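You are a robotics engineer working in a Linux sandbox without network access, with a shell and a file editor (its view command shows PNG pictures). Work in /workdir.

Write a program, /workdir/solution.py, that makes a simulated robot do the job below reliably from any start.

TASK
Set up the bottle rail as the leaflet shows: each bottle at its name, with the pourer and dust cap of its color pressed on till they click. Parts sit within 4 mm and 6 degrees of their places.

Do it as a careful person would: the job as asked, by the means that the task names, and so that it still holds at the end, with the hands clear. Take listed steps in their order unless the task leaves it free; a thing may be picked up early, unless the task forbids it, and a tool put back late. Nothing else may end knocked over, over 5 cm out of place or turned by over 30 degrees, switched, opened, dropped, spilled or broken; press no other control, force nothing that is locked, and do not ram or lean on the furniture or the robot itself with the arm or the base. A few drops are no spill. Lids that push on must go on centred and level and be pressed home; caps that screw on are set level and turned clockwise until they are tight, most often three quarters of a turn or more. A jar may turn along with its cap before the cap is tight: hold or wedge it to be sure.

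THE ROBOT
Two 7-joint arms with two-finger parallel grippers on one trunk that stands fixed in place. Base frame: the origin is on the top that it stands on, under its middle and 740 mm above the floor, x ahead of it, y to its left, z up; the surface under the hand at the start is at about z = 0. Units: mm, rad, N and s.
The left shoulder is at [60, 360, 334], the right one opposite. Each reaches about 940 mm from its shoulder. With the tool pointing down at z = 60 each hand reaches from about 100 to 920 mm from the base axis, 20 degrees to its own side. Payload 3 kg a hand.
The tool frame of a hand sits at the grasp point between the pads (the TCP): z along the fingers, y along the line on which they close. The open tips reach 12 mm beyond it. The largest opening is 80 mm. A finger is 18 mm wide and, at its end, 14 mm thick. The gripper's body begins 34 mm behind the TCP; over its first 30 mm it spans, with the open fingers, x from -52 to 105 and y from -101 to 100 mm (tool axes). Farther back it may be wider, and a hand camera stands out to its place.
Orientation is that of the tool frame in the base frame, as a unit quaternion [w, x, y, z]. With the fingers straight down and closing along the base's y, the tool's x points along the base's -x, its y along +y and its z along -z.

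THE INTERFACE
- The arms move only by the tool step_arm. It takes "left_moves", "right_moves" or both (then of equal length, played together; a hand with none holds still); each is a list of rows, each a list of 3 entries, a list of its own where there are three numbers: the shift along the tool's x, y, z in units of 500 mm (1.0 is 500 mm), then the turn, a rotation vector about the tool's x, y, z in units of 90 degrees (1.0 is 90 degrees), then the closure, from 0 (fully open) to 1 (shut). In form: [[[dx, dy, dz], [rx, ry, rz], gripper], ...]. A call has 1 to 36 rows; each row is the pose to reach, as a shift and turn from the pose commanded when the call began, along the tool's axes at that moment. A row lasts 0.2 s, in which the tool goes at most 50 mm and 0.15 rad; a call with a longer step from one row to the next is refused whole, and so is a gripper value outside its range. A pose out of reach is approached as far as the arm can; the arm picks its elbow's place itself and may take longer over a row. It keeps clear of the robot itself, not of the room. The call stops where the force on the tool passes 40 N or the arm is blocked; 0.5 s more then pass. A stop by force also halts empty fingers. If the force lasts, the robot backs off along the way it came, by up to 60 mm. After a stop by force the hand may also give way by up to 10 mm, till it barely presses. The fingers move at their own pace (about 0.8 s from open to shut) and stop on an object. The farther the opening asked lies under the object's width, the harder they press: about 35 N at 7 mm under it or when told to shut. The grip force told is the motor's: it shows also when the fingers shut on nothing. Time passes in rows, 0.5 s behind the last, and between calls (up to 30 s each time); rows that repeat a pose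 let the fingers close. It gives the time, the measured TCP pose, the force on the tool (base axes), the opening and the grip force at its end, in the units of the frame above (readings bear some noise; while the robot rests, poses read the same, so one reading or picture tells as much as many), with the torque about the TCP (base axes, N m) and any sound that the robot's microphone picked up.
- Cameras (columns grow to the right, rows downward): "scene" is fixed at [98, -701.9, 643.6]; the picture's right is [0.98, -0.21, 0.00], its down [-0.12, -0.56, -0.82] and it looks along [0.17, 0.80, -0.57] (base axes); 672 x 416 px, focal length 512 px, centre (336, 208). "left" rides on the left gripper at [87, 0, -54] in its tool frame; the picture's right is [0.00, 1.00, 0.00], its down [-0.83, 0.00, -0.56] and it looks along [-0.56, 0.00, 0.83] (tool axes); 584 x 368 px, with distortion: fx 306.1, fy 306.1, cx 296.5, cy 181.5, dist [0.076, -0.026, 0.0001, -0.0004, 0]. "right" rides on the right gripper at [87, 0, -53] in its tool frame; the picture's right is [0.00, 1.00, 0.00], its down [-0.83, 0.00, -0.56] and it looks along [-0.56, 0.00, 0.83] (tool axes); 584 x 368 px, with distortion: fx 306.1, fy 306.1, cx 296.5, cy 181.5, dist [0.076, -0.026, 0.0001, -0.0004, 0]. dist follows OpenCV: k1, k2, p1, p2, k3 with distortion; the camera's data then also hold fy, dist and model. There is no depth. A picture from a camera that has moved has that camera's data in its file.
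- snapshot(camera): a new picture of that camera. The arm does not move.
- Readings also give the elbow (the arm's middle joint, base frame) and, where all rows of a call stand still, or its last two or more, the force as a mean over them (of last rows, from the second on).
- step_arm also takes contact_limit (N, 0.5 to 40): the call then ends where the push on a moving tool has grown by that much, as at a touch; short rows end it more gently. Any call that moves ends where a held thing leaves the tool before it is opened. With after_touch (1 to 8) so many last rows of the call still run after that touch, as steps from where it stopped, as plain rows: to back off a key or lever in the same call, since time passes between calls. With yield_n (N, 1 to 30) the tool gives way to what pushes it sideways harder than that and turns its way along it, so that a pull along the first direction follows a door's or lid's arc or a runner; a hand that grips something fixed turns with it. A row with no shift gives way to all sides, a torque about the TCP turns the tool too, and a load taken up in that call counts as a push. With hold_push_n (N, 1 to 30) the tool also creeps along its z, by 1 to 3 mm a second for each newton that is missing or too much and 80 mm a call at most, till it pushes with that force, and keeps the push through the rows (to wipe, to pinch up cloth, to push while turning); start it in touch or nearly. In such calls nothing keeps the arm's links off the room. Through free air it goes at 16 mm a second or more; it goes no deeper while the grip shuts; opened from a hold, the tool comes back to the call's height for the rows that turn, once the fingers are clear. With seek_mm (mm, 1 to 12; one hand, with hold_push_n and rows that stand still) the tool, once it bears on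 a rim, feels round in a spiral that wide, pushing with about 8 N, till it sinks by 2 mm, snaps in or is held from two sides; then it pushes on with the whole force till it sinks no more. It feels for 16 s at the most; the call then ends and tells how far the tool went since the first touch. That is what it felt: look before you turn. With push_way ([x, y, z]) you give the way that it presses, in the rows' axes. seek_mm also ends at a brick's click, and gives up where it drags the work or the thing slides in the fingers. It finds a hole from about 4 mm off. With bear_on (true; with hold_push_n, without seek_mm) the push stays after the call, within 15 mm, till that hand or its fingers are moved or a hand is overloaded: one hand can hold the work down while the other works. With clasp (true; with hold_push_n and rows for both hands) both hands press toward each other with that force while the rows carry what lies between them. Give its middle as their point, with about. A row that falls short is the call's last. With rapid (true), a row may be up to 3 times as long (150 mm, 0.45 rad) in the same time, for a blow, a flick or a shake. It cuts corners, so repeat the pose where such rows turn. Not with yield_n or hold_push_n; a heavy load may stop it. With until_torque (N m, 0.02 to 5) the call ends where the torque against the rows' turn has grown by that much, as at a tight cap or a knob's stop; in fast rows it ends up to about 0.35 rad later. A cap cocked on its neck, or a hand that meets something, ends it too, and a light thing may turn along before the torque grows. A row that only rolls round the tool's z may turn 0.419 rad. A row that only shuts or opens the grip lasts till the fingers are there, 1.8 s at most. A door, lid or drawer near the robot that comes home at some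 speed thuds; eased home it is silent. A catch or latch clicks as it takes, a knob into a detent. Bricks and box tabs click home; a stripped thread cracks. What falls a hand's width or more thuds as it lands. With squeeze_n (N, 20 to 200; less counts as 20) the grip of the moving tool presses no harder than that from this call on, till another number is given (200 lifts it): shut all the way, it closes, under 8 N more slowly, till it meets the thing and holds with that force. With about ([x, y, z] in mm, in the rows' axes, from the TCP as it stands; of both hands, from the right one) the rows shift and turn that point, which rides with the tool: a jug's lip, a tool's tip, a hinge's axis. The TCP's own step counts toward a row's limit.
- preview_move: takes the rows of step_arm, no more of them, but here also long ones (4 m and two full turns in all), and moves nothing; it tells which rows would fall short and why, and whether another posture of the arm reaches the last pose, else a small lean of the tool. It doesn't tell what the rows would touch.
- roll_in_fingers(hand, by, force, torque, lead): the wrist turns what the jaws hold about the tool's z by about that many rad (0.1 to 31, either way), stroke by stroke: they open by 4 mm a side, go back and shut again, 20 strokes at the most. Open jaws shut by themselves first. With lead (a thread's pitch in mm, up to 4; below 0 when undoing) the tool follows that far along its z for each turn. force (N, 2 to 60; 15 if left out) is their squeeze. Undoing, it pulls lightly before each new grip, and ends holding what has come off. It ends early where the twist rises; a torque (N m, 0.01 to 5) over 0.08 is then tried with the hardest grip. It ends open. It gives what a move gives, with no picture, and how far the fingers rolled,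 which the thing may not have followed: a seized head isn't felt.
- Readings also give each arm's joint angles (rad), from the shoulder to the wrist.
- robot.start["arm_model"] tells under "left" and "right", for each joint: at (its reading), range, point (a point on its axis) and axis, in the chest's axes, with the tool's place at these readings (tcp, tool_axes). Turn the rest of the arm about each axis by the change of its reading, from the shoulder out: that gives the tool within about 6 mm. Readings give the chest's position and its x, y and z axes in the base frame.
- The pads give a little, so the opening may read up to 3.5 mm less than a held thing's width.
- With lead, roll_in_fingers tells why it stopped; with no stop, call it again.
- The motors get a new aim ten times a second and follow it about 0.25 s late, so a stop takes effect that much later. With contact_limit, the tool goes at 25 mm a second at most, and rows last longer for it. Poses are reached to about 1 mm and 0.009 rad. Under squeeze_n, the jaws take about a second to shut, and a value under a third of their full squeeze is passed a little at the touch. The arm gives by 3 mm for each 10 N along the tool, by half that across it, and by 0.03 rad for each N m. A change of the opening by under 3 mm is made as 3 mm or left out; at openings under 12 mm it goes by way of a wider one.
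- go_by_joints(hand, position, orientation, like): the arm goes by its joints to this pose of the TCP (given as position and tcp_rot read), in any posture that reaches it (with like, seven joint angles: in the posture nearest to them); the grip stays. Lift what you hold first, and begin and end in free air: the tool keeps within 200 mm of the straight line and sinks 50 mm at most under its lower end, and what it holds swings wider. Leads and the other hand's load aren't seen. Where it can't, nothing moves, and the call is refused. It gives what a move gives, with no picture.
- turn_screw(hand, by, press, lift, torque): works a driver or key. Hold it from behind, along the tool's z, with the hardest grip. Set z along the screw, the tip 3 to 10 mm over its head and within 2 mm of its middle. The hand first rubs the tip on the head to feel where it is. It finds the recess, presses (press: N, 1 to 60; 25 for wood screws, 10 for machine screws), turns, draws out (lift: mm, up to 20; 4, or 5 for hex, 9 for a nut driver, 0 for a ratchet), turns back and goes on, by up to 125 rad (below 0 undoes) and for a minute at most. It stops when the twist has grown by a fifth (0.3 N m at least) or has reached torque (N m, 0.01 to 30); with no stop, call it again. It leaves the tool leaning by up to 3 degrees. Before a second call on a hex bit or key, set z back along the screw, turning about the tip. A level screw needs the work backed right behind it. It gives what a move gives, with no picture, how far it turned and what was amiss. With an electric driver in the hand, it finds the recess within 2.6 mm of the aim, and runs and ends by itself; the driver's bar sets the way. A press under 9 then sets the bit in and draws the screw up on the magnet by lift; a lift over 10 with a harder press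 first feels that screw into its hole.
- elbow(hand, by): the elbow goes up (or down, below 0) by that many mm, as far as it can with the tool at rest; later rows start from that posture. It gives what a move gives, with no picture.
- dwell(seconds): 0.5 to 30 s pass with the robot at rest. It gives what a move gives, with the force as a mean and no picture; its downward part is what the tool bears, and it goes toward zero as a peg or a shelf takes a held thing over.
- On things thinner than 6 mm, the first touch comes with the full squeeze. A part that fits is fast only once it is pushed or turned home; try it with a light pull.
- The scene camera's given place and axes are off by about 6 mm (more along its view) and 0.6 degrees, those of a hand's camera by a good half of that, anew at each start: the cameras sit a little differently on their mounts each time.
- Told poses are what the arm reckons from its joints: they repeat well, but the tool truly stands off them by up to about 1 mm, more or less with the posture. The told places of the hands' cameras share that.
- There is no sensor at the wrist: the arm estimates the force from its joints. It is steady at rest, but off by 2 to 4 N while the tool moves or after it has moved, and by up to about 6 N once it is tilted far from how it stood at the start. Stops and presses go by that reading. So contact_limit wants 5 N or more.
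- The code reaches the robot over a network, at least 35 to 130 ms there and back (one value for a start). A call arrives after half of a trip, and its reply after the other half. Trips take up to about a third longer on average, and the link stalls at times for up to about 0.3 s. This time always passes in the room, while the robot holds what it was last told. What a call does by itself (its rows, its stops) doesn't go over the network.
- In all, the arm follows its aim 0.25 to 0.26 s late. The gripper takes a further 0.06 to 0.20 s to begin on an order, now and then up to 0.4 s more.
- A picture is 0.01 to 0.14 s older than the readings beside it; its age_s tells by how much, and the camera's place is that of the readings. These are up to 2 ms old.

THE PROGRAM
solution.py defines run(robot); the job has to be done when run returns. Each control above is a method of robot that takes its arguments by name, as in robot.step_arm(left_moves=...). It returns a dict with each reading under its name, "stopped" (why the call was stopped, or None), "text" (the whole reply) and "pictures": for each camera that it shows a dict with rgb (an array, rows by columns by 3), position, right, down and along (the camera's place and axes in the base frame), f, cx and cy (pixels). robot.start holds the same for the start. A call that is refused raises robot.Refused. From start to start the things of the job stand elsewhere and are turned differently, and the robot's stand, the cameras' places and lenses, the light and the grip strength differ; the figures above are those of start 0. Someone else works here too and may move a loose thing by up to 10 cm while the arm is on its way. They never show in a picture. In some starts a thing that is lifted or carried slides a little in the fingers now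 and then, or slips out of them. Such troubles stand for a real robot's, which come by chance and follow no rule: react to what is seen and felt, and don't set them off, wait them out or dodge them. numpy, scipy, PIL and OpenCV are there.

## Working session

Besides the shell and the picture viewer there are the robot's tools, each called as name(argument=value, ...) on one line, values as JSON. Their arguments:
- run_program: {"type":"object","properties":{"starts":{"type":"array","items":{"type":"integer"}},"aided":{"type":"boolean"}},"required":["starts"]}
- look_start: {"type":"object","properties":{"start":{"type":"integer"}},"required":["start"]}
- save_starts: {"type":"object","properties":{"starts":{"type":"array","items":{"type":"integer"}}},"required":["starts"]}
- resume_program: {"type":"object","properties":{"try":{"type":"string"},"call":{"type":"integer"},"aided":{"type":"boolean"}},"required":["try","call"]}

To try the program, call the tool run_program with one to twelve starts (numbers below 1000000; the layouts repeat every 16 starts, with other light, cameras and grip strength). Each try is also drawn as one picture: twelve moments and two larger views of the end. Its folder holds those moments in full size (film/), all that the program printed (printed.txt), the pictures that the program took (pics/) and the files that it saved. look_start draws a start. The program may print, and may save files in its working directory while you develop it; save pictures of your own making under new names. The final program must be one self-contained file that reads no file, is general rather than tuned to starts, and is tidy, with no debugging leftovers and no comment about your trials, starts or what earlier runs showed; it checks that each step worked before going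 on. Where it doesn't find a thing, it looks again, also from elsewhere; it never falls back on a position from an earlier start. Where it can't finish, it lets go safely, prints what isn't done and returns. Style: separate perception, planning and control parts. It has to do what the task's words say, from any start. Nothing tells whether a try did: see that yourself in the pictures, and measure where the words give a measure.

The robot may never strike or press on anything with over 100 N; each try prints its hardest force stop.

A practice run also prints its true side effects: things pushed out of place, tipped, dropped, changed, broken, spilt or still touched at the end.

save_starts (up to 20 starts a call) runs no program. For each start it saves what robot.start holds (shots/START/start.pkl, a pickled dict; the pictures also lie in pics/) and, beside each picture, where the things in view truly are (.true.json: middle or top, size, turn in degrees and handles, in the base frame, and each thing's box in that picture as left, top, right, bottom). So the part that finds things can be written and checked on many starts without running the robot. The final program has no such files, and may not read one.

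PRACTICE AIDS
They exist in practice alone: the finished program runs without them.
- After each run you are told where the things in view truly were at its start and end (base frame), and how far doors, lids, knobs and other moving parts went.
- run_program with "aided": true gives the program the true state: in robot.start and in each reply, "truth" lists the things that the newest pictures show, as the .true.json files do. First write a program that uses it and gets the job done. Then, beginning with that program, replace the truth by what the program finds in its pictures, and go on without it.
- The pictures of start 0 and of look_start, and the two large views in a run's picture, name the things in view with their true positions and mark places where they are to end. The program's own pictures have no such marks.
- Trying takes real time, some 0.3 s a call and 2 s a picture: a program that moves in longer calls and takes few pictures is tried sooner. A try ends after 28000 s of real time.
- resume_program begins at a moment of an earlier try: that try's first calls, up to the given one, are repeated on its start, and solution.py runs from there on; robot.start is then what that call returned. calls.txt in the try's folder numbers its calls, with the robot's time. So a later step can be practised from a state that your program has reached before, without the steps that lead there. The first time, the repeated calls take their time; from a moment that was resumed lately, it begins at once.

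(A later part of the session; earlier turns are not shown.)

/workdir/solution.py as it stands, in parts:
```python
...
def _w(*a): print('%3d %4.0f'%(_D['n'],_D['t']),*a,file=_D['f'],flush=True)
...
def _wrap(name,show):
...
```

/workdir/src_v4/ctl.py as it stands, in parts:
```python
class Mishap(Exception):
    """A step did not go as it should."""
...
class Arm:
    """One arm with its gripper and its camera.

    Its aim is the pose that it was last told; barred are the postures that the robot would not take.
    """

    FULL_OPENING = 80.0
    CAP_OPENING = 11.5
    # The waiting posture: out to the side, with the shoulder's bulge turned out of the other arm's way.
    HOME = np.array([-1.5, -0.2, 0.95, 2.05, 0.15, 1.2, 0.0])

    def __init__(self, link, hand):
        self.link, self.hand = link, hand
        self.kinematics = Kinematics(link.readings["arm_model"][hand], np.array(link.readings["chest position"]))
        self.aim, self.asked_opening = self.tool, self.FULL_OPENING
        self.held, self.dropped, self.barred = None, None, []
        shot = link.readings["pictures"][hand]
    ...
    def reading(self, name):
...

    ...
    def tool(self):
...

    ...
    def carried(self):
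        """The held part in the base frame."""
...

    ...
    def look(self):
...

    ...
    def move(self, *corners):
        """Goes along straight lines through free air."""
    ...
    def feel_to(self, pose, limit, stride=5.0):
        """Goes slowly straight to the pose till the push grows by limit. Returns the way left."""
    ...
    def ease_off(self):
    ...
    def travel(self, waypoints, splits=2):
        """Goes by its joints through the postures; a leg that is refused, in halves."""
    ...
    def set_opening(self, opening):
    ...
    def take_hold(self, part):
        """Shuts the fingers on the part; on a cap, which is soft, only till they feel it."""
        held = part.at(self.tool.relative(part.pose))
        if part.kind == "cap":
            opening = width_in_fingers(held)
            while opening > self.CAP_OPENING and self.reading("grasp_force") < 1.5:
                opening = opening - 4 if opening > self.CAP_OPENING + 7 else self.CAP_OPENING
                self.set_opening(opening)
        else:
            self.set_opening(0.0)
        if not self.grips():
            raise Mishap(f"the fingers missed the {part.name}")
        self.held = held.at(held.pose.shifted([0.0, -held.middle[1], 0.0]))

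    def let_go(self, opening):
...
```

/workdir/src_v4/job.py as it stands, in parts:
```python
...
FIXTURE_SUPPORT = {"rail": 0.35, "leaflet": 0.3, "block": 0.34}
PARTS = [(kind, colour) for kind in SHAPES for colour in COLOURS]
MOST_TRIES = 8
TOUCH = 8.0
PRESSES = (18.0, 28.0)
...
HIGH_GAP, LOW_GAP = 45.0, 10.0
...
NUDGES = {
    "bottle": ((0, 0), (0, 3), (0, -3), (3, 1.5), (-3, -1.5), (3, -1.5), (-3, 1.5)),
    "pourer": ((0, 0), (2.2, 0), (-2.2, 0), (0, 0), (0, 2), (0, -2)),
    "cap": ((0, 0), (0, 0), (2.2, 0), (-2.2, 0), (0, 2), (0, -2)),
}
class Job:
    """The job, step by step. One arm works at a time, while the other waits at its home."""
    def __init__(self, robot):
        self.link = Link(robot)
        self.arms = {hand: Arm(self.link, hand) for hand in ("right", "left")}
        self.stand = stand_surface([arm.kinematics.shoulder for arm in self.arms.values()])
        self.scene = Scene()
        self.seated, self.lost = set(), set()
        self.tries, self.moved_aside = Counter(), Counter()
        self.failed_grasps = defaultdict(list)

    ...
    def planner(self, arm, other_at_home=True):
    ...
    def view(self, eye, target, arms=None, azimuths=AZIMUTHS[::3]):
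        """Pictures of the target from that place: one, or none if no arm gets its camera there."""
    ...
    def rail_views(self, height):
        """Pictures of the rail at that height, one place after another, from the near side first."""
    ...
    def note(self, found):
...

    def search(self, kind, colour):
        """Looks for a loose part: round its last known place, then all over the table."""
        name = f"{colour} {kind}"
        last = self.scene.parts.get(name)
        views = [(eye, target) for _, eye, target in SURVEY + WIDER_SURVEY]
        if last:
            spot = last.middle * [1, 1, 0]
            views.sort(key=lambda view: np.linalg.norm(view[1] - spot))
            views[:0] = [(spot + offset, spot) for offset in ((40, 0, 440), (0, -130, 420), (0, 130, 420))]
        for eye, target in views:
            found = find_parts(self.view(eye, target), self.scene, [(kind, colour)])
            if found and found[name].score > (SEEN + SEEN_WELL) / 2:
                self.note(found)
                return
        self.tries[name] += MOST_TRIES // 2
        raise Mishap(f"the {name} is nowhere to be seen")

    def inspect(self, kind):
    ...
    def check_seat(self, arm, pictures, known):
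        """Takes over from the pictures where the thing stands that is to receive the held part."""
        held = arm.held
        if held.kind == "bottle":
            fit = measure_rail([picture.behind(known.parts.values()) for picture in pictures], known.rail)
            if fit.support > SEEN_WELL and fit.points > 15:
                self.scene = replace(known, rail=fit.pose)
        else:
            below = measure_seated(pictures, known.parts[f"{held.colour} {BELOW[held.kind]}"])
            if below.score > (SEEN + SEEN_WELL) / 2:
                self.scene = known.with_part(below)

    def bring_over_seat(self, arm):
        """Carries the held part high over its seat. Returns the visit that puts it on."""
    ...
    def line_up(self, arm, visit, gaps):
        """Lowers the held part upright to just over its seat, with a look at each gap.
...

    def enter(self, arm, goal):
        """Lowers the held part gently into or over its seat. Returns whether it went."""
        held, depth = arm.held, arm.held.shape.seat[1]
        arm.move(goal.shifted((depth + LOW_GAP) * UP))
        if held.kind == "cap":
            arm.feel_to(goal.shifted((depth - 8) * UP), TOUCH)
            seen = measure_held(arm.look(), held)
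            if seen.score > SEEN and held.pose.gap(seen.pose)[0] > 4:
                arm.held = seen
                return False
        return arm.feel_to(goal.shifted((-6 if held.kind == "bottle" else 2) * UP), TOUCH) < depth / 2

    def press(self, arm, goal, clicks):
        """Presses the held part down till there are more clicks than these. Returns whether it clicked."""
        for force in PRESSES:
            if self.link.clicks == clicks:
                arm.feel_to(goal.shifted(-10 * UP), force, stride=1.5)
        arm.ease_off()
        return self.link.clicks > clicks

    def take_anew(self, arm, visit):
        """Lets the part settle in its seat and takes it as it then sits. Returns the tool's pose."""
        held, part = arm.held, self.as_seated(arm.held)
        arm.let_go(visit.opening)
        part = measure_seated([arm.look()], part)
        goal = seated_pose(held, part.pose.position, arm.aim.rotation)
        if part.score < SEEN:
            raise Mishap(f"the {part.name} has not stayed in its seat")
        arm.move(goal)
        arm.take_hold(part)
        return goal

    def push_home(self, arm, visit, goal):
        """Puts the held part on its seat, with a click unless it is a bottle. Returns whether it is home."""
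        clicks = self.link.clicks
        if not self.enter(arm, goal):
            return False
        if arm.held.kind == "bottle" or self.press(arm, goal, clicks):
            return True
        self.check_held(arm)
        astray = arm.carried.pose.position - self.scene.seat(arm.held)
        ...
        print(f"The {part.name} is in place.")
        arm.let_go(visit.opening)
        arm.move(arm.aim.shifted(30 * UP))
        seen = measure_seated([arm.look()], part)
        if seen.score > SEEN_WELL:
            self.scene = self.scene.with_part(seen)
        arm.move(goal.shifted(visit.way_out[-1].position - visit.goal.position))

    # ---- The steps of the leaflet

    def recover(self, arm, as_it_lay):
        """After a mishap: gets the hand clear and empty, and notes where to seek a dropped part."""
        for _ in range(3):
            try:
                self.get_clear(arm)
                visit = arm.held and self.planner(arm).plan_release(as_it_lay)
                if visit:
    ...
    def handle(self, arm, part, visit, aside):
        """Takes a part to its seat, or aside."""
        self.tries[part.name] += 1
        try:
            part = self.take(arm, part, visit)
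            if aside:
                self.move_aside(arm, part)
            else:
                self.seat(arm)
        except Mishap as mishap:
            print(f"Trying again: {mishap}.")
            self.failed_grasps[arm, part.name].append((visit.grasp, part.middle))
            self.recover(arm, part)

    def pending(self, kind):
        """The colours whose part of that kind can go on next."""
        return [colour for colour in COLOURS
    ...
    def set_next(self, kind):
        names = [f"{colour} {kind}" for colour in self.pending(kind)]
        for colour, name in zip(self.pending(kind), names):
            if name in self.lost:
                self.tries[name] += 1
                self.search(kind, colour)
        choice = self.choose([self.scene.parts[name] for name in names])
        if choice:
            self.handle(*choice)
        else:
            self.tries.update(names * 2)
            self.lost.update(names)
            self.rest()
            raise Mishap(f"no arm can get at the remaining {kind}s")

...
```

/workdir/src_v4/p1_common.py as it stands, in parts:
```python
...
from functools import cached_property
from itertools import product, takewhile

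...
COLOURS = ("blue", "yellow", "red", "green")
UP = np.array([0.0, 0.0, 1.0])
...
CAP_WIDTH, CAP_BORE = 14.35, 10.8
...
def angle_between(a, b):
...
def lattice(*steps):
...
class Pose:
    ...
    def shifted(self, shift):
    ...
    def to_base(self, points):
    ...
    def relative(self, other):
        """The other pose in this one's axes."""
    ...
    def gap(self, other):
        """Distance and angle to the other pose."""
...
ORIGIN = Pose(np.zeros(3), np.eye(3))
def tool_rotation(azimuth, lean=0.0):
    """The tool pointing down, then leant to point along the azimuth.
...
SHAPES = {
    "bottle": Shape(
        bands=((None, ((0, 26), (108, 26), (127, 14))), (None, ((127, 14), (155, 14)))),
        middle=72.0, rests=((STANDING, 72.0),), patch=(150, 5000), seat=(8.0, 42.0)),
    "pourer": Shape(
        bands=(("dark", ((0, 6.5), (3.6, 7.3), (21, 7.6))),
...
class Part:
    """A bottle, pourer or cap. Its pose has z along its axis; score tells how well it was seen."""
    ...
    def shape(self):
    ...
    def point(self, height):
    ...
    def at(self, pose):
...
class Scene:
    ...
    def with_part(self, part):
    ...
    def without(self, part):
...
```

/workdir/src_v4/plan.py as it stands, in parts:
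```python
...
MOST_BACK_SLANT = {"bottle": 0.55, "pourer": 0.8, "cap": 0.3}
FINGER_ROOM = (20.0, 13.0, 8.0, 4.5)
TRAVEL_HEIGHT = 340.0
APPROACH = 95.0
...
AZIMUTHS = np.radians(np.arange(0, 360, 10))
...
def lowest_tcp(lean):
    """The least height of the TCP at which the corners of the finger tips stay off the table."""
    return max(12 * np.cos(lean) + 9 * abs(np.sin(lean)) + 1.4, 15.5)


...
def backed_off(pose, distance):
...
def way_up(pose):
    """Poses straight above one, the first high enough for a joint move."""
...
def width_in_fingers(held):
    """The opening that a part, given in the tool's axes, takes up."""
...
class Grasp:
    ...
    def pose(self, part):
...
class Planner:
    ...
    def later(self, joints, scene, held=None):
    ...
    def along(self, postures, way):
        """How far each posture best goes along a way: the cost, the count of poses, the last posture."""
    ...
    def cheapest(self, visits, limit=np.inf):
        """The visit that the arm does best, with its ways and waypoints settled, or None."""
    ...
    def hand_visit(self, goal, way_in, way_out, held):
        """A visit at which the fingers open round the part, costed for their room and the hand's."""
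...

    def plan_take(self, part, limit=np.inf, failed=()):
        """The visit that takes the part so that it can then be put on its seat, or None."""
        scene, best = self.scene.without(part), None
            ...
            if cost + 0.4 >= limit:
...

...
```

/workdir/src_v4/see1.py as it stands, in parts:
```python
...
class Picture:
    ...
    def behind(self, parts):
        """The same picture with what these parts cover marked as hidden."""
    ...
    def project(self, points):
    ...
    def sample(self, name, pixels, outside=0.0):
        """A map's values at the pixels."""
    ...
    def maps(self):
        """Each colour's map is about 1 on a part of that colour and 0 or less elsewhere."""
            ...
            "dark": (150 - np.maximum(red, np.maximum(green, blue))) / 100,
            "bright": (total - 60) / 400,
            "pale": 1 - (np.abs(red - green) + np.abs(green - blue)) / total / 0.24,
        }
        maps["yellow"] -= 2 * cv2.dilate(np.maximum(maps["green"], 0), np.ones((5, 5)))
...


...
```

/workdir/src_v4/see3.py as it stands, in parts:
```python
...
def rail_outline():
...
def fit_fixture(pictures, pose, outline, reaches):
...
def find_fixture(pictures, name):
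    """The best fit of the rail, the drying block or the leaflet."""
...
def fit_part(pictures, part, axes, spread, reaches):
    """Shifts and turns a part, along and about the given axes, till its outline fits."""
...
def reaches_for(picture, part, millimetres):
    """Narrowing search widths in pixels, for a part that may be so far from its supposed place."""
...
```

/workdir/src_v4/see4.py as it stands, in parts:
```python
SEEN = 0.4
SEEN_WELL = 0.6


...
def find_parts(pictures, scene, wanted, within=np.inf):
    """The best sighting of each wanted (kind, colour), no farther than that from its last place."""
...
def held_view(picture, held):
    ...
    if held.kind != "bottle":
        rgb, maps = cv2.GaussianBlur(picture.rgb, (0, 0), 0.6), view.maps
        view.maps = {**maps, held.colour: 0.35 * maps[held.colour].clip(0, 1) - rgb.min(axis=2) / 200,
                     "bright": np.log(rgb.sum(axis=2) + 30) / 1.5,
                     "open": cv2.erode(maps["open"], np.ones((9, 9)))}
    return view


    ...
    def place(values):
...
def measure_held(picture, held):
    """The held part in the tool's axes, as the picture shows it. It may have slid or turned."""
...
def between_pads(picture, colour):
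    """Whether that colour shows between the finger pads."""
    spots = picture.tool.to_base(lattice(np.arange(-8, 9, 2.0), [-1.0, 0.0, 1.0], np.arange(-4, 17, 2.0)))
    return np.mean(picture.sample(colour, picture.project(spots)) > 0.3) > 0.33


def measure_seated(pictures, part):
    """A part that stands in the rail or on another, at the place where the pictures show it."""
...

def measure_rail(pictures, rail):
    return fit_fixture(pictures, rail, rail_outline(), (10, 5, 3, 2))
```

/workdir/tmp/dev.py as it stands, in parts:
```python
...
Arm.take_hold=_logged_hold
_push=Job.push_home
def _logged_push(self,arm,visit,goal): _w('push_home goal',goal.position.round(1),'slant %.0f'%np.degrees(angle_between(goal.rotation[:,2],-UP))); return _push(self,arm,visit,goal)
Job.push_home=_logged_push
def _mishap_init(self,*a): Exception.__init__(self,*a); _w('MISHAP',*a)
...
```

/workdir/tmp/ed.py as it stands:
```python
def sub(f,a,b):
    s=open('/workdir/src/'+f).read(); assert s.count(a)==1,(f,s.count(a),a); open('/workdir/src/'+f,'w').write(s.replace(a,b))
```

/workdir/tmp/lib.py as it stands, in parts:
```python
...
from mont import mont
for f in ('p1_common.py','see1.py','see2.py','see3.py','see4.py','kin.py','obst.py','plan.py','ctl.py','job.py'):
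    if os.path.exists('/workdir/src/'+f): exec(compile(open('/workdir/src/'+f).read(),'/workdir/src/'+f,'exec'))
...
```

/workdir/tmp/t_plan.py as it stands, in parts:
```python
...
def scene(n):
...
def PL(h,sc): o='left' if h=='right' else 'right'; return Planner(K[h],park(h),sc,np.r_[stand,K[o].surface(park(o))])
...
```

```bash
cd /workdir/tmp && cat > e40.py <<'EOF'
from ed import sub
# ---- perception
sub('see1.py','''            "bright": (total - 60) / 400,
''','''            "bright": (total - 60) / 400,
            "whiteness": np.minimum(red, np.minimum(green, blue)) / 200,
''')
sub('see4.py','''        rgb, maps = cv2.GaussianBlur(picture.rgb, (0, 0), 0.6), view.maps
        view.maps = {**maps, held.colour: 0.35 * maps[held.colour].clip(0, 1) - rgb.min(axis=2) / 200,
                     "bright": np.log(rgb.sum(axis=2) + 30) / 1.5,
''','''        maps = view.maps
        view.maps = {**maps, held.colour: 0.35 * maps[held.colour].clip(0, 1) - maps["whiteness"],
                     "bright": np.log(400 * maps["bright"] + 30) / 1.5,
''')
sub('see4.py','''    """Whether that colour shows between the finger pads."""
    spots = picture.tool.to_base(lattice(np.arange(-8, 9, 2.0), [-1.0, 0.0, 1.0], np.arange(-4, 17, 2.0)))
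    return np.mean(picture.sample(colour, picture.project(spots)) > 0.3) > 0.33
''','''    """Whether something of that colour, or deep in their shade, shows between the finger pads."""
    spots = picture.tool.to_base(lattice(np.arange(-8, 9, 2.0), [-1.0, 0.0, 1.0], np.arange(-4, 17, 2.0)))
    pixels = picture.project(spots)
    return np.mean((picture.sample(colour, pixels) > 0.3) | (picture.sample("whiteness", pixels, 1.0) < 0.175)) > 0.33
''')
sub('see4.py','''def measure_rail(pictures, rail):''','''def sits_on_seat(picture, part):
    """Whether the picture shows the part at that place, though it may sit a little high or askew."""
    seen = fit_part([picture], part, np.eye(3), [2, 2, 5, 0.05, 0.05, 1e-4], reaches_for(picture, part, 10))
    return seen.score > SEEN_FAIRLY and angle_between(seen.axis, UP) < (0.1 if part.kind == "bottle" else 0.3)


def measure_rail(pictures, rail):''')
sub('see4.py','''SEEN = 0.4
SEEN_WELL = 0.6
''','''SEEN, SEEN_FAIRLY, SEEN_WELL = 0.4, 0.5, 0.6
''')
sub('see4.py','''def measure_rail(pictures, rail):
    return fit_fixture(pictures, rail, rail_outline(), (10, 5, 3, 2))''','''def measure_rail(pictures, rail):
    return fit_fixture(pictures, rail, rail_outline(), (10, 5, 3, 2))


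def shows_rail_well(fit):
    """A fit to few edge points, as in a grazing view, can be some mm off however well they are met."""
    return fit.support > SEEN_WELL and fit.points > 100''')

# ---- planning
sub('plan.py','''FINGER_ROOM = (20.0''','''# Where the finger tips bear on a part to press it home: the height on it, and their opening.
PRESS_SPOTS = {"pourer": (35.0, 15.0), "cap": (31.5, 0.0)}
FINGERTIP = 12.0
FINGER_ROOM = (20.0''')
sub('plan.py','''max(12 * np.cos(lean)''','''max(FINGERTIP * np.cos(lean)''')
sub('plan.py','''    def plan_take(self, part''','''    def plan_press(self, part):
        """The visit that sets the finger tips from above on a part that sits on its seat, or None."""
        height, opening = PRESS_SPOTS[part.kind]
        beside, visits = self.later(self.joints, self.scene.without(part)), []
        for azimuth, lean in product(AZIMUTHS[::2], np.radians([0, 15, -15, 30, -30])):
            goal = backed_off(Pose(part.point(height), tool_rotation(azimuth, lean)), FINGERTIP)
            visit = beside.hand_visit(goal, way_up(goal), way_up(goal), part.at(goal.relative(part.pose)))
            visits.append(replace(visit, cost=visit.cost + 3 * abs(lean), opening=opening))
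        return self.cheapest(visits)

    def plan_take(self, part''')

# ---- arm
sub('ctl.py','''    CAP_OPENING = 11.5
''','''    CAP_OPENINGS, CAP_SQUEEZE = (11.0, 10.0, 9.0), 2.8
''')
sub('ctl.py','''            opening = width_in_fingers(held)
            while opening > self.CAP_OPENING and self.reading("grasp_force") < 1.5:
                opening = opening - 4 if opening > self.CAP_OPENING + 7 else self.CAP_OPENING
                self.set_opening(opening)
''','''            for opening in (*np.arange(width_in_fingers(held) - 4, CAP_WIDTH, -4.0), *self.CAP_OPENINGS):
                self.set_opening(float(opening))
                if self.reading("grasp_force") > self.CAP_SQUEEZE:
                    break
''')
sub('ctl.py','''on a cap, which is soft, only till they feel it.''','''on a cap, which is soft, only till they feel it well.''')

# ---- job
sub('job.py','''        self.seated, self.lost = set(), set()
''','''        self.seated, self.lost = set(), set()
''')
sub('job.py','''    def search(self, kind, colour):
        """Looks for a loose part: round its last known place, then all over the table."""
        name = f"{colour} {kind}"
        last = self.scene.parts.get(name)
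''','''    def check_rail(self):
        """Measures the rail anew, or seeks it if it has been moved. What stands in it has gone along."""
        known, plates = self.scene.rail, self.scene.plates
        for picture in self.rail_views(30):
            pictures = [picture.behind(self.scene.parts.values())]
            fit = measure_rail(pictures, known)
            if fit.support < FIXTURE_SUPPORT["rail"]:
                fit = find_fixture(pictures, "rail")
            if shows_rail_well(fit):
                same_way = fit.pose.rotation[:, 0] @ known.rotation[:, 0] > 0
                self.scene = replace(self.scene, rail=fit.pose, plates=plates if same_way else plates[::-1])
                for name in (f"{colour} {kind}" for kind, colour in PARTS):
                    if name in self.seated:
                        self.scene = self.scene.with_part(self.as_seated(self.scene.parts[name]))
                return

    def find_on_table(self, part):
        """Looks for a loose part round its last known place, then all over the table. Returns whether it is found."""
        last = self.scene.parts.get(part.name)
''')
sub('job.py','''            found = find_parts(self.view(eye, target), self.scene, [(kind, colour)])
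            if found and found[name].score > (SEEN + SEEN_WELL) / 2:
                self.note(found)
                return
        self.tries[name] += MOST_TRIES // 2
        raise Mishap(f"the {name} is nowhere to be seen")
''','''            found = find_parts(self.view(eye, target), self.scene, [(part.kind, part.colour)])
            if found and found[part.name].score > SEEN_FAIRLY:
                self.note(found)
                return True
        return False
''')
sub('job.py','''            if fit.support > SEEN_WELL and fit.points > 15:
''','''            if shows_rail_well(fit):
''')
sub('job.py','''below.score > (SEEN + SEEN_WELL) / 2''','''below.score > SEEN_FAIRLY''')
s=open('/workdir/src/job.py').read()
a=s.index('    def enter(self, arm, goal):'); b=s.index('    # ---- The steps of the leaflet')
s=s[:a]+'''    def enter(self, arm, goal):
        """Lowers the held part gently into or over its seat. Returns whether it went."""
        held, depth = arm.held, arm.held.shape.seat[1]
        arm.move(goal.shifted((depth + LOW_GAP) * UP))
        if held.kind == "cap":
            arm.feel_to(goal.shifted((depth - 8) * UP), TOUCH)
            seen = measure_held(arm.look(), held)
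            if seen.score > SEEN and held.pose.gap(seen.pose)[0] > 4:
                arm.held = seen
                return False
        return arm.feel_to(goal.shifted((-6 if held.kind == "bottle" else 2) * UP), TOUCH, stride=3.0) < depth / 2

    def press(self, arm, goal, clicks):
        """Presses down at the goal till there are more clicks than these. Returns how far under it the tool got."""
        for force in PRESSES:
            if self.link.clicks == clicks:
                arm.feel_to(goal.shifted(-10 * UP), force, stride=1.5)
        depth = goal.position[2] - arm.tool.position[2]
        arm.ease_off()
        return depth

    def put_on(self, arm, goal):
        """Puts the held part on its seat and presses it, unless it is a bottle. Returns whether it sits there."""
        clicks = self.link.clicks
        if not self.enter(arm, goal):
            return False
        if arm.held.kind != "bottle":
            self.press(arm, goal, clicks)
            if self.link.clicks == clicks:
                seen = measure_held(arm.look(), arm.held)
                arm.held = seen if seen.score > SEEN else arm.held
                return np.linalg.norm((arm.carried.pose.position - self.scene.seat(arm.held))[:2]) < 7
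        return True

    def as_seated(self, part):
        return part.at(Pose(self.scene.seat(part), np.eye(3)))

    def note_seated(self, part):
        self.note({part.name: part})
        self.seated.add(part.name)
        print(f"The {part.name} is in place.")

    def seat(self, arm):
        """Puts the held part on its seat, lets go and draws back. One that did not click is to be looked after."""
        goal = None
        for ahead, aside in NUDGES[arm.held.kind]:
            gaps = (LOW_GAP,) if goal else (HIGH_GAP, LOW_GAP)
            if not goal:
                visit = self.bring_over_seat(arm)
            goal, clicks = self.line_up(arm, visit, gaps), self.link.clicks
            if goal:
                across = goal.rotation[:, 1]
                if self.put_on(arm, goal.shifted(aside * across + ahead * np.cross(UP, across))):
                    break
            rise = arm.held.shape.seat[1] + LOW_GAP if goal else APPROACH
            arm.move(arm.aim.shifted(max(self.scene.seat(arm.held)[2] + rise - arm.carried.pose.position[2], 0) * UP))
        else:
            raise Mishap(f"the {arm.held.name} does not go home")
        part = self.as_seated(arm.held)
        if part.kind == "bottle" or self.link.clicks > clicks:
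            self.note_seated(part)
        else:
            print(f"The {part.name} has not clicked yet.")
            self.scene = self.scene.with_part(part)
            self.lost.add(part.name)
        arm.let_go(visit.opening)
        arm.move(arm.aim.shifted(30 * UP))
        self.scene = self.scene.with_part(self.look_at_seated(arm, part))
        arm.move(goal.shifted(visit.way_out[-1].position - visit.goal.position))

    def look_at_seated(self, arm, part):
        seen = measure_seated([arm.look()], part)
        return seen if seen.score > SEEN_WELL else part

    def press_from_above(self, part):
        """Presses a part on its seat with the finger tips. It is home if it clicks, or bears that at its height."""
        visits = {arm: self.planner(arm).plan_press(part) for arm in self.arms.values()}
        arm = min(visits, key=lambda arm: visits[arm].cost + 0.5 * arm.at_home if visits[arm] else np.inf)
        visit, clicks = visits[arm], self.link.clicks
        if not visit:
            raise Mishap(f"no arm can press on the {part.name}")
        self.travel(arm, visit)
        arm.set_opening(visit.opening)
        arm.move(visit.way_in[0], visit.goal.shifted((part.shape.length - 5) * UP))
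        goal = visit.goal.shifted((self.look_at_seated(arm, part).middle - part.middle) * [1, 1, 0])
        arm.move(goal.shifted((part.shape.length - 25) * UP))
        arm.feel_to(goal.shifted(2 * UP), TOUCH, stride=3.0)
        depth = self.press(arm, goal, clicks)
        arm.move(goal.shifted(APPROACH * UP), visit.way_out[-1])
        if self.link.clicks == clicks and abs(depth) > 3:
            raise Mishap(f"the {part.name} does not click")

    def finish_on_seat(self, part):
        """Looks for the part on its seat, and presses it home if it is there. Returns whether it was."""
        if not any(sits_on_seat(picture, part) for picture in islice(self.rail_views(170), 4)):
            return False
        self.scene = self.scene.with_part(part)
        if part.kind != "bottle":
            self.press_from_above(part)
        self.note_seated(part)
        return True

    def seek(self, kind, colour):
        """Finds a lost part, on the table or on its seat, beginning where it was last."""
        part = self.as_seated(Part(kind, colour, ORIGIN))
        self.tries[part.name] += 1
        last = self.scene.parts.get(part.name)
        ways = [self.find_on_table, self.finish_on_seat]
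        if last and np.linalg.norm((last.middle - part.middle)[:2]) < 40:
            ways.reverse()
        if not any(way(part) for way in ways):
            self.tries[part.name] += MOST_TRIES // 2
            raise Mishap(f"the {part.name} is nowhere to be seen")

'''+s[b:]
open('/workdir/src/job.py','w').write(s)
sub('job.py','''            self.recover(arm, part)
''','''            self.recover(arm, part)
            if part.kind == "bottle":
                self.check_rail()
''')
sub('job.py','''            if name in self.lost:
                self.tries[name] += 1
                self.search(kind, colour)
''','''            if name in self.lost:
                self.seek(kind, colour)
                return
''')
sub('p1_common.py','import product, takewhile','import islice, product, takewhile')
EOF
python3 e40.py && cd .. && sed -i 's/_push=Job.push_home/_push=Job.put_on/; s/def _logged_push(self,arm,visit,goal)/def _logged_push(self,arm,goal)/; s/return _push(self,arm,visit,goal)/return _push(self,arm,goal)/; s/Job.push_home=_logged_push/Job.put_on=_logged_push/' tmp/dev.py && ./build.sh dev && awk 'length>120' src/*.py; cat src/kin.py | sed -n 1,131p
```

```text
KEEP_OFF = 27.0


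class Kinematics:
    """Forward and inverse kinematics of one arm, and the balls that enclose its links."""

    # Link, centre in the link's axes (y towards the robot's middle), radius.
    LINK_BALLS = (
        (0, 0, 62, 0, 62), (0, 0, -62, 0, 62), (0, 0, 0, -70, 80),
        (1, 0, 0, 70, 72), (1, 0, 0, 140, 60),
        (2, 0, 0, 205, 60), (2, 45, 0, 265, 66), (2, 82, 52, 316, 58), (2, 82, -52, 316, 58),
        (3, -45, 0, 50, 66), (3, -82, 0, 110, 58),
        (4, 0, 5, -225, 55), (4, 0, 40, -165, 45), (4, 0, 72, -110, 40), (4, 0, 82, -55, 44),
        (4, 0, 80, 0, 52),
        (5, 0, 0, 0, 54), (5, -44, 0, 0, 52), (5, -88, 0, -40, 50), (5, -88, 0, 15, 48),
        (6, 0, 0, -130, 52), (6, 0, 55, -130, 42), (6, 0, -55, -130, 42),
        (6, 0, 0, -66, 42), (6, 0, 42, -64, 36), (6, 0, -42, -64, 36), (6, 0, 78, -64, 36),
        (6, 0, -78, -64, 36), (6, 55, 0, -76, 20), (6, 91, 0, -55, 23), (6, -40, 0, -52, 26),
        (6, 0, 42, -10, 27), (6, 0, -42, -10, 27), (6, 0, 0, -10, 24),
    )
    MOVING_BALLS, ARM_BALLS, HAND_BALLS = slice(5, None), slice(5, -11), slice(-11, None)

    def __init__(self, model, chest):
        points, axes = np.array(model["point"]), unit(np.array(model["axis"]))
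        points = np.vstack([points, model["tcp"]])
        for joint, angle in enumerate(model["at"]):
            undo = turn_by(-angle * axes[joint])
            points[joint + 1:] = (points[joint + 1:] - points[joint]) @ undo.T + points[joint]
            axes[joint + 1:] = axes[joint + 1:] @ undo.T
        self.signs = np.sign(axes.sum(axis=1))
        self.limits = np.array(model["range"])
        self.shoulder = points[0] + chest
        in_plane = np.array([1.0, 0.0, 1.0])
        self.upper = (points[3] - points[0]) * in_plane
        self.fore = (points[4] - points[3]) * in_plane
        self.wrist_offset, _, self.tool_length = points[7] - points[4]

        balls = np.array(self.LINK_BALLS, float)
        self.ball_links = balls[:, 0].astype(int)
        self.ball_centres = balls[:, 1:4] * [1.0, -np.sign(self.shoulder[1]), 1.0]
        self.ball_radii = balls[:, 4]
        first, second = np.meshgrid(self.ball_links, self.ball_links, indexing="ij")
        in_hand = np.arange(len(balls)) >= len(balls) + self.HAND_BALLS.start
        on_forearm = (first == 4) & (self.ball_centres[:, 2:] < -100)
        self.ball_pairs = np.nonzero(((first <= 1) & (second >= 4) & ~on_forearm.T)
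                                     | (((first <= 3) | on_forearm) & in_hand))
        self.pair_spans = (self.ball_radii[:, None] + self.ball_radii + 14.0 * (first <= 1))[self.ball_pairs]

    def links(self, joints):
        """Rotations (n, 7, 3, 3) and origins (n, 7, 3) of the links; the last is the tool."""
        angles = np.atleast_2d(joints) * self.signs
        rotations, rotation = [], np.eye(3)
        for joint in range(7):
            rotation = rotation @ (turn_y if joint % 2 else turn_z)(angles[:, joint])
            rotations.append(rotation)
        shoulder = np.broadcast_to(self.shoulder, (len(angles), 3))
        elbow = shoulder + rotations[2] @ self.upper
        wrist = elbow + rotations[3] @ self.fore
        tcp = wrist + rotations[5] @ [self.wrist_offset, 0.0, self.tool_length]
        return np.stack(rotations, 1), np.stack([shoulder] * 3 + [elbow, wrist, wrist, tcp], 1)

    def pose(self, joints):
        rotations, origins = self.links(joints)
        return Pose(origins[0, 6], rotations[0, 6])

    def balls(self, joints):
        rotations, origins = self.links(joints)
        return origins[:, self.ball_links] + np.einsum(
            "nbij,bj->nbi", rotations[:, self.ball_links], self.ball_centres)

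    def surface(self, joints):
        """Points round the links, as far out as the robot keeps its other arm."""
        spokes = np.concatenate([circle(np.sin(rise) * UP, np.cos(rise), int(1 + 18 * np.cos(rise)))
                                 for rise in np.radians(np.arange(-80, 81, 20))])
        balls = self.balls(joints)[0, :, None] + (self.ball_radii[:, None, None] + KEEP_OFF) * spokes
        return balls.reshape(-1, 3)

    def self_clearance(self, balls):
        first, second = self.ball_pairs
        return (np.linalg.norm(balls[:, first] - balls[:, second], axis=-1) - self.pair_spans).min(axis=1)

    def limit_margin(self, joints):
        return np.minimum(joints - self.limits[:, 0], self.limits[:, 1] - joints).min(axis=-1)

    def postures(self, pose, last_joint=None):
        """Joint angles (n, 7) within the limits that reach the pose, over the last joint's range."""
        if last_joint is None:
            last_joint = np.arange(*self.limits[6], 0.08)
        q7 = np.tile(last_joint * self.signs[6], 4)
        wrist_side = np.repeat([1.0, 1.0, -1.0, -1.0], len(last_joint))
        shoulder_side = np.repeat([1.0, -1.0, 1.0, -1.0], len(last_joint))
        link6 = pose.rotation @ turn_z(-q7)
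        reach = pose.position - link6 @ [self.wrist_offset, 0.0, self.tool_length] - self.shoulder
        upper, fore = np.linalg.norm(self.upper), np.linalg.norm(self.fore)
        with np.errstate(invalid="ignore"):
            q4 = (np.arccos(((reach ** 2).sum(1) - upper ** 2 - fore ** 2) / (2 * upper * fore))
                  + np.arctan2(self.upper[0], self.upper[2]) - np.arctan2(self.fore[0], self.fore[2]))
            in4 = turn_y(-q4) @ self.upper + self.fore
            in6 = np.einsum("nji,nj->ni", link6, reach)
            q6 = (wrist_side * np.arccos(in4[:, 2] / np.hypot(in6[:, 0], in6[:, 2]))
                  - np.arctan2(in6[:, 0], in6[:, 2]))
            in5 = np.einsum("nij,nj->ni", turn_y(q6), in6)
            q5 = np.arctan2(in4[:, 1], in4[:, 0]) - np.arctan2(in5[:, 1], in5[:, 0])
            link3 = link6 @ turn_y(-q6) @ turn_z(-q5) @ turn_y(-q4)
            q2 = shoulder_side * np.arccos(np.clip(link3[:, 2, 2], -1.0, 1.0))
            q1 = np.arctan2(shoulder_side * link3[:, 1, 2], shoulder_side * link3[:, 0, 2])
            q3 = np.arctan2(shoulder_side * link3[:, 2, 1], -shoulder_side * link3[:, 2, 0])
            joints = np.stack([q1, q2, q3, q4, q5, q6, q7], 1) * self.signs
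            middle = self.limits.mean(axis=1)
            joints = (joints - middle + np.pi) % (2 * np.pi) - np.pi + middle
            return joints[self.limit_margin(joints) > 0]

    def follow(self, joints, poses):
        """Postures (n, m, 7) that go from n postures through m near poses with the least motion."""
        joints, track = np.array(joints, float, ndmin=2), []
        for pose in poses:
            for _ in range(3):
                rotations, origins = self.links(joints)
                axes = np.stack([rotations[:, j, :, 1 if j % 2 else 2] for j in range(7)], 1)
                axes *= self.signs[:, None]
                levers = (origins[:, 6:] - origins) / 300.0
                jacobian = np.concatenate([np.cross(axes, levers), axes], -1)
                rest = pose.rotation @ rotations[:, 6].transpose(0, 2, 1)
                error = np.c_[(pose.position - origins[:, 6]) / 300.0,
                              Rotation.from_matrix(rest).as_rotvec()]
                damped = jacobian.transpose(0, 2, 1) @ jacobian + 1e-3 * np.eye(6)
                step = (jacobian @ np.linalg.solve(damped, error[..., None]))[..., 0]
                joints = joints + np.clip(step, -0.5, 0.5)
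            missed = np.linalg.norm(self.links(joints)[1][:, 6] - pose.position, axis=1) > 2.0
            track.append(np.where(missed[:, None], 9.0, joints))
        return np.stack(track, 1)
```

```bash
cd /workdir/tmp && cat > e41.py <<'EOF'
from ed import sub
sub('job.py','''        arm.move(visit.way_in[0], visit.goal.shifted((part.shape.length - 5) * UP))
''','''        over_top = part.shape.length - PRESS_SPOTS[part.kind][0]
        arm.move(visit.way_in[0], visit.goal.shifted((over_top + 30) * UP))
''')
sub('job.py','''        arm.move(goal.shifted((part.shape.length - 25) * UP))
''','''        arm.move(goal.shifted((over_top + LOW_GAP) * UP))
''')
EOF
python3 e41.py; cat > hack_press.py <<'EOF'

# ---- test hack: leave parts unclicked, or pretend that the click was not heard
_put=Job.put_on
def _hack_put(self,arm,goal):
    h=arm.held
    if h.kind=='bottle': return _put(self,arm,goal)
    if h.colour in ('blue','red','green'):
        c=self.link.clicks; r=self.enter(arm,goal); _w('HACK no press',r,self.link.clicks-c); return r
    c=self.link.clicks; r=_put(self,arm,goal); self.link.clicks=c; _w('HACK click hidden'); return r
Job.put_on=_hack_put
_ns=Job.note_seated; _once=set()
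def _hack_ns(self,part):
    if part.name in ('blue bottle','green bottle') and part.name not in _once:
        _once.add(part.name); self.scene=self.scene.with_part(part); self.lost.add(part.name); _w('HACK bottle lost'); return
    _ns(self,part)
    if part.name in ('blue bottle','green bottle'): self.check_rail()
Job.note_seated=_hack_ns
_pr=Job.press
def _lp(self,arm,goal,clicks):
    d=_pr(self,arm,goal,clicks); _w('PRESS depth %.1f clicks %d lean %.0f'%(d,self.link.clicks-clicks,np.degrees(angle_between(goal.rotation[:,2],-UP)))); return d
Job.press=_lp
_wrap('sits_on_seat',lambda r,pic,p:'%s %s'%(p.name,r))
EOF
cd .. && ./build.sh dev && cat tmp/hack_press.py >> solution.py && cd tmp && cat > t_press.py <<'EOF'
from lib import *
import glob,time
# every layout's seats: is there a press visit for pourer and cap?
import t_plan
from t_plan import *
print(open('t_plan.py').read()[:2500])
EOF
sed -n 1,60p t_plan.py
```

```text
from lib import *
import time
S=pickle.load(open('scenes.pkl','rb')); K={h:Kinematics(S['model'][h],np.array([0,0,334.])) for h in ('left','right')}
stand=stand_surface([k.shoulder for k in K.values()])
def scene(n):
    sc=Scene(plates=list(COLOURS),**{k:Pose(np.array(c)*[1,1,0],turn_z(y)) for k,(c,y) in S[n]['fix'].items()})
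    for a in S[n]['parts']: p=resting(*a); sc.parts[p.name]=p
    return sc
def park(h):
    return Arm.HOME
def slant(part,v):
    a=v.goal.relative(part.pose).rotation[:,2]; return np.degrees(np.arctan2(-a[0],-a[2]))
def PL(h,sc): o='left' if h=='right' else 'right'; return Planner(K[h],park(h),sc,np.r_[stand,K[o].surface(park(o))])
def direct(sc,p):
    best=bh=None
    for h in (('left','right') if p.kind=='bottle' else ('right','left')):
        if best and best.cost<2.5: break
        v=PL(h,sc).plan_take(p,best.cost-.5 if best else np.inf)
        if v: best,bh=v,h
    return best,bh
def job(n):
    sc=scene(n); out='%2d'%n; t0=time.time()
    for kind in SHAPES:
        out+=' '; todo=list(COLOURS); again=[]
        while todo:
            c=todo.pop(0); p=sc.parts[c+' '+kind]; best,bh=direct(sc,p)
            if best and best.cost<4.5:
                if best.cost>3: out+='|%s%s%s l%.0f s%.0f h%d o%d c%.1f w%d '%(c[0],kind[0],bh[0].upper(),np.degrees(best.grasp.lean),slant(p,best),best.grasp.height,best.opening,best.cost,len(best.waypoints))
            elif c not in again: again.append(c); todo.append(c); continue
            else:
                out+='|%s%s HARD %s %s '%(c[0],kind[0],best and round(best.cost,1),p.middle[:2].round()); t1=time.time()
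                G=[(v.cost,h,v) for h in K for v in [PL(h,sc).plan_grab(p)] if v]
                if G:
                    _,h,v=min(G); out+=h[0]+' a%.0f l%.0f h%d c%.1f '%(np.degrees(v.grasp.azimuth),np.degrees(v.grasp.lean),v.grasp.height,v.cost); t2=time.time()
                    m=plan_move_aside(p,PL(h,sc).later(v.posture,sc.without(p),v.grasp.hold(p)),[PL(k,sc) for k in ('right','left')])
                    out+='-> %s %.0fs+%.0fs '%(m and m.middle[:2].round(),t2-t1,time.time()-t2)
                else: out+='NO GRAB'
            sc.parts[p.name]=p.at(Pose(sc.seat(p),np.eye(3)))
    return out+' %.0fs'%(time.time()-t0)
if __name__=='__main__':
    from multiprocessing import Pool
    for s in Pool(2).imap(job,[int(a) for a in sys.argv[1:]] or range(16)): print(s,flush=True)
```

```bash
cd /workdir/tmp && export OMP_NUM_THREADS=1 OPENBLAS_NUM_THREADS=1 && cat > t_press.py <<'EOF'
from t_plan import *
def job(n):
    sc=scene(n); out='%2d'%n
    for kind in SHAPES:
        for c in COLOURS:
            p=sc.parts[c+' '+kind]; sc.parts[p.name]=p.at(Pose(sc.seat(p),np.eye(3)))
        if kind!='bottle':
            for c in COLOURS:
                V=[(v.cost,h,v) for h in K for v in [PL(h,sc).plan_press(sc.parts[c+' '+kind])] if v]
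                if V: _,h,v=min(V); out+=' |%s%s %s l%.0f c%.1f'%(c[0],kind[0],h[0],np.degrees(angle_between(v.goal.rotation[:,2],-UP)),v.cost)
                else: out+=' |%s%s NONE'%(c[0],kind[0])
    return out
from multiprocessing import Pool
t=time.time()
for s in Pool(2).imap(job,range(16)): print(s,flush=True)
print(time.time()-t)
EOF
timeout 570 python3 t_press.py
```

```text
 0 |bp r l0 c0.4 |yp r l0 c0.4 |rp l l0 c0.3 |gp l l0 c0.3 |bc r l0 c0.3 |yc r l0 c0.3 |rc l l0 c0.3 |gc l l0 c0.3
 1 |bp r l0 c0.4 |yp r l0 c0.4 |rp r l0 c0.4 |gp r l0 c0.5 |bc l l0 c0.3 |yc r l0 c0.3 |rc r l0 c0.3 |gc r l0 c0.4
 2 |bp r l0 c0.5 |yp r l0 c0.4 |rp r l0 c0.3 |gp l l0 c0.3 |bc r l0 c0.4 |yc r l0 c0.3 |rc r l0 c0.3 |gc l l0 c0.2
 3 |bp r l0 c1.3 |yp r l0 c0.5 |rp r l0 c0.3 |gp r l0 c0.3 |bc r l15 c1.2 |yc r l0 c0.4 |rc r l0 c0.3 |gc l l0 c0.2
 4 |bp r l0 c0.3 |yp r l0 c0.4 |rp r l0 c0.4 |gp r l0 c0.4 |bc r l0 c0.3 |yc l l0 c0.3 |rc r l0 c0.3 |gc r l0 c0.3
 5 |bp r l0 c0.4 |yp r l0 c0.4 |rp r l0 c0.3 |gp l l0 c0.3 |bc r l0 c0.3 |yc r l0 c0.3 |rc r l0 c0.3 |gc l l0 c0.2
 6 |bp r l0 c1.1 |yp r l0 c0.6 |rp r l0 c0.4 |gp r l0 c0.3 |bc r l15 c1.2 |yc r l0 c0.5 |rc r l0 c0.3 |gc r l0 c0.3
 7 |bp r l0 c0.4 |yp r l0 c0.4 |rp r l0 c0.4 |gp r l0 c0.3 |bc r l0 c0.4 |yc r l0 c0.3 |rc r l0 c0.3 |gc l l0 c0.3
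 8 |bp r l0 c0.4 |yp r l0 c0.4 |rp l l0 c0.3 |gp l l0 c0.4 |bc r l0 c0.3 |yc r l0 c0.3 |rc l l0 c0.3 |gc l l0 c0.3
 9 |bp r l0 c0.7 |yp r l0 c0.4 |rp r l0 c0.4 |gp r l0 c0.3 |bc r l0 c0.7 |yc r l0 c0.3 |rc r l0 c0.3 |gc r l0 c0.3
10 |bp l l0 c0.3 |yp r l0 c0.3 |rp r l0 c0.3 |gp r l0 c0.4 |bc l l0 c0.3 |yc r l0 c0.3 |rc r l0 c0.3 |gc r l0 c0.3
11 |bp r l0 c0.3 |yp r l0 c0.4 |rp r l0 c0.5 |gp r l15 c1.3 |bc l l0 c0.3 |yc r l0 c0.3 |rc r l0 c0.4 |gc r l15 c1.2
12 |bp l l0 c0.3 |yp r l0 c0.3 |rp r l0 c0.4 |gp r l0 c0.6 |bc l l0 c0.2 |yc r l0 c0.3 |rc r l0 c0.3 |gc r l0 c0.7
13 |bp r l0 c0.4 |yp r l0 c0.3 |rp r l0 c0.4 |gp l l0 c0.4 |bc r l0 c0.4 |yc r l0 c0.3 |rc r l0 c0.3 |gc l l0 c0.3
14 |bp l l0 c0.7 |yp r l0 c0.6 |rp r l0 c0.6 |gp r l0 c0.6 |bc l l0 c0.5 |yc r l0 c0.6 |rc r l0 c0.5 |gc r l0 c0.6
15 |bp r l15 c1.4 |yp r l0 c0.7 |rp r l0 c0.4 |gp r l0 c0.3 |bc r l15 c1.3 |yc r l0 c0.7 |rc r l0 c0.3 |gc r l0 c0.3
292.17609572410583
```

run_program(starts=[71,67], aided=true)

```text
start 71: the program ran to its end; ended at 963 s after 586 calls; force stops 0; side effects: none; picture: runs/027_start71/film.png
truly, at the start (base frame, mm): bottle rail middle [280.0, 112.0, 25.0], turned 0.0 degrees; small light rum bottle middle [357.0, 304.0, 78.0], turned -89.0 degrees; small gold rum bottle middle [564.0, 287.0, 78.0], turned -40.0 degrees; small dark rum bottle middle [195.0, 232.0, 78.0], turned -146.0 degrees; small lime juice bottle middle [319.0, 448.0, 78.0], turned -90.0 degrees; blue pourer middle [385.0, -225.0, 42.0], turned -90.0 degrees; blue dust cap middle [308.0, -213.0, 8.0], turned 20.0 degrees; yellow pourer middle [407.0, -11.0, 19.0], turned 6.0 degrees; yellow dust cap middle [197.0, -117.0, 8.0], turned -10.0 degrees; red pourer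 middle [234.0, -346.0, 19.0], turned -176.0 degrees; red dust cap middle [254.0, -7.0, 8.0], turned 53.0 degrees; green pourer middle [385.0, -175.0, 42.0], turned -90.0 degrees; green dust cap middle [116.0, -178.0, 8.0], turned -92.0 degrees; leaflet middle [578.0, -18.0, 133.0], turned -83.0 degrees; drying block middle [385.0, -200.0, 14.0], turned -90.0 degrees
truly, at the end (base frame, mm): bottle rail middle [280.0, 112.0, 25.0], turned 0.0 degrees; small light rum bottle middle [169.0, 111.0, 86.0], turned -39.0 degrees; small gold rum bottle middle [243.0, 110.0, 86.0], turned -126.0 degrees; small dark rum bottle middle [318.0, 112.0, 86.0], turned -157.0 degrees; small lime juice bottle middle [391.0, 113.0, 86.0], turned -119.0 degrees; blue pourer middle [169.0, 111.0, 177.0], turned -57.0 degrees; blue dust cap middle [169.0, 111.0, 199.0], turned -68.0 degrees; yellow pourer middle [243.0, 110.0, 177.0], turned -70.0 degrees; yellow dust cap middle [243.0, 110.0, 199.0], turned -89.0 degrees; red pourer middle [318.0, 112.0, 177.0], turned -110.0 degrees; red dust cap middle [318.0, 112.0, 199.0], turned -12.0 degrees; green pourer middle [391.0, 113.0, 177.0], turned -56.0 degrees; green dust cap middle [391.0, 113.0, 199.0], turned -111.0 degrees
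The blue bottle is in place.
The red bottle is in place.
The green bottle is in place.
The yellow bottle is in place.
The blue pourer has not clicked yet.
The blue pourer is in place.
The green pourer has not clicked yet.
The green pourer is in place.
The red pourer has not clicked yet.
The red pourer is in place.
The yellow pourer has not clicked yet.
The yellow pourer is in place.
The yellow cap has not clicked yet.
The yellow cap is in place.
The blue cap has not clicked yet.
The blue cap is in place.
The green cap has not clicked yet.
The green cap is in place.
The red cap has not clicked yet.
The red cap is in place.
The bottle rail is set up.

start 67: the program ran to its end; ended at 1083 s after 596 calls; force stops 0; side effects: none; picture: runs/027_start67/film.png
truly, at the start (base frame, mm): bottle rail middle [334.0, 199.0, 25.0], turned -51.0 degrees; small light rum bottle middle [210.0, 485.0, 78.0], turned 52.0 degrees; small gold rum bottle middle [314.0, 492.0, 78.0], turned 158.0 degrees; small dark rum bottle middle [266.0, 395.0, 78.0], turned 155.0 degrees; small lime juice bottle middle [431.0, 504.0, 78.0], turned 161.0 degrees; blue pourer middle [418.0, -95.0, 42.0], turned -84.0 degrees; blue dust cap middle [303.0, -273.0, 8.0], turned 57.0 degrees; yellow pourer middle [408.0, 4.0, 42.0], turned -84.0 degrees; red pourer middle [505.0, -119.0, 19.0], turned 68.0 degrees; red dust cap middle [332.0, -53.0, 8.0], turned -140.0 degrees; green pourer middle [413.0, -45.0, 42.0], turned -84.0 degrees; green dust cap middle [267.0, -74.0, 8.0], turned -157.0 degrees; leaflet middle [612.0, 176.0, 133.0], turned -99.0 degrees; drying block middle [416.0, -70.0, 14.0], turned -84.0 degrees
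truly, at the end (base frame, mm): bottle rail middle [334.0, 199.0, 25.0], turned -51.0 degrees; small light rum bottle middle [265.0, 285.0, 86.0], turned 62.0 degrees; small gold rum bottle middle [312.0, 228.0, 86.0], turned 91.0 degrees; small dark rum bottle middle [358.0, 169.0, 86.0], turned 115.0 degrees; small lime juice bottle middle [404.0, 113.0, 86.0], turned 111.0 degrees; blue pourer middle [265.0, 285.0, 177.0], turned 24.0 degrees; blue dust cap middle [265.0, 285.0, 199.0], turned 143.0 degrees; yellow pourer middle [312.0, 228.0, 177.0], turned -54.0 degrees; yellow dust cap middle [312.0, 228.0, 199.0], turned 8.0 degrees; red pourer middle [358.0, 169.0, 177.0], turned -149.0 degrees; red dust cap middle [358.0, 169.0, 199.0], turned 40.0 degrees; green pourer middle [404.0, 113.0, 177.0], turned -56.0 degrees; green dust cap middle [404.0, 112.0, 200.0], turned -57.0 degrees
The yellow bottle is in place.
The red bottle is in place.
The green bottle is in place.
The blue bottle is in place.
The green pourer has not clicked yet.
The green pourer is in place.
The yellow pourer has not clicked yet.
The yellow pourer is in place.
The blue pourer has not clicked yet.
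The blue pourer is in place.
The red pourer has not clicked yet.
The red pourer is in place.
Trying again: the blue cap slipped out of the fingers.
The red cap has not clicked yet.
The red cap is in place.
The yellow cap has not clicked yet.
The yellow cap is in place.
The green cap has not clicked yet.
The green cap is in place.
The blue cap has not clicked yet.
The blue cap is in place.
The bottle rail is set up.
```

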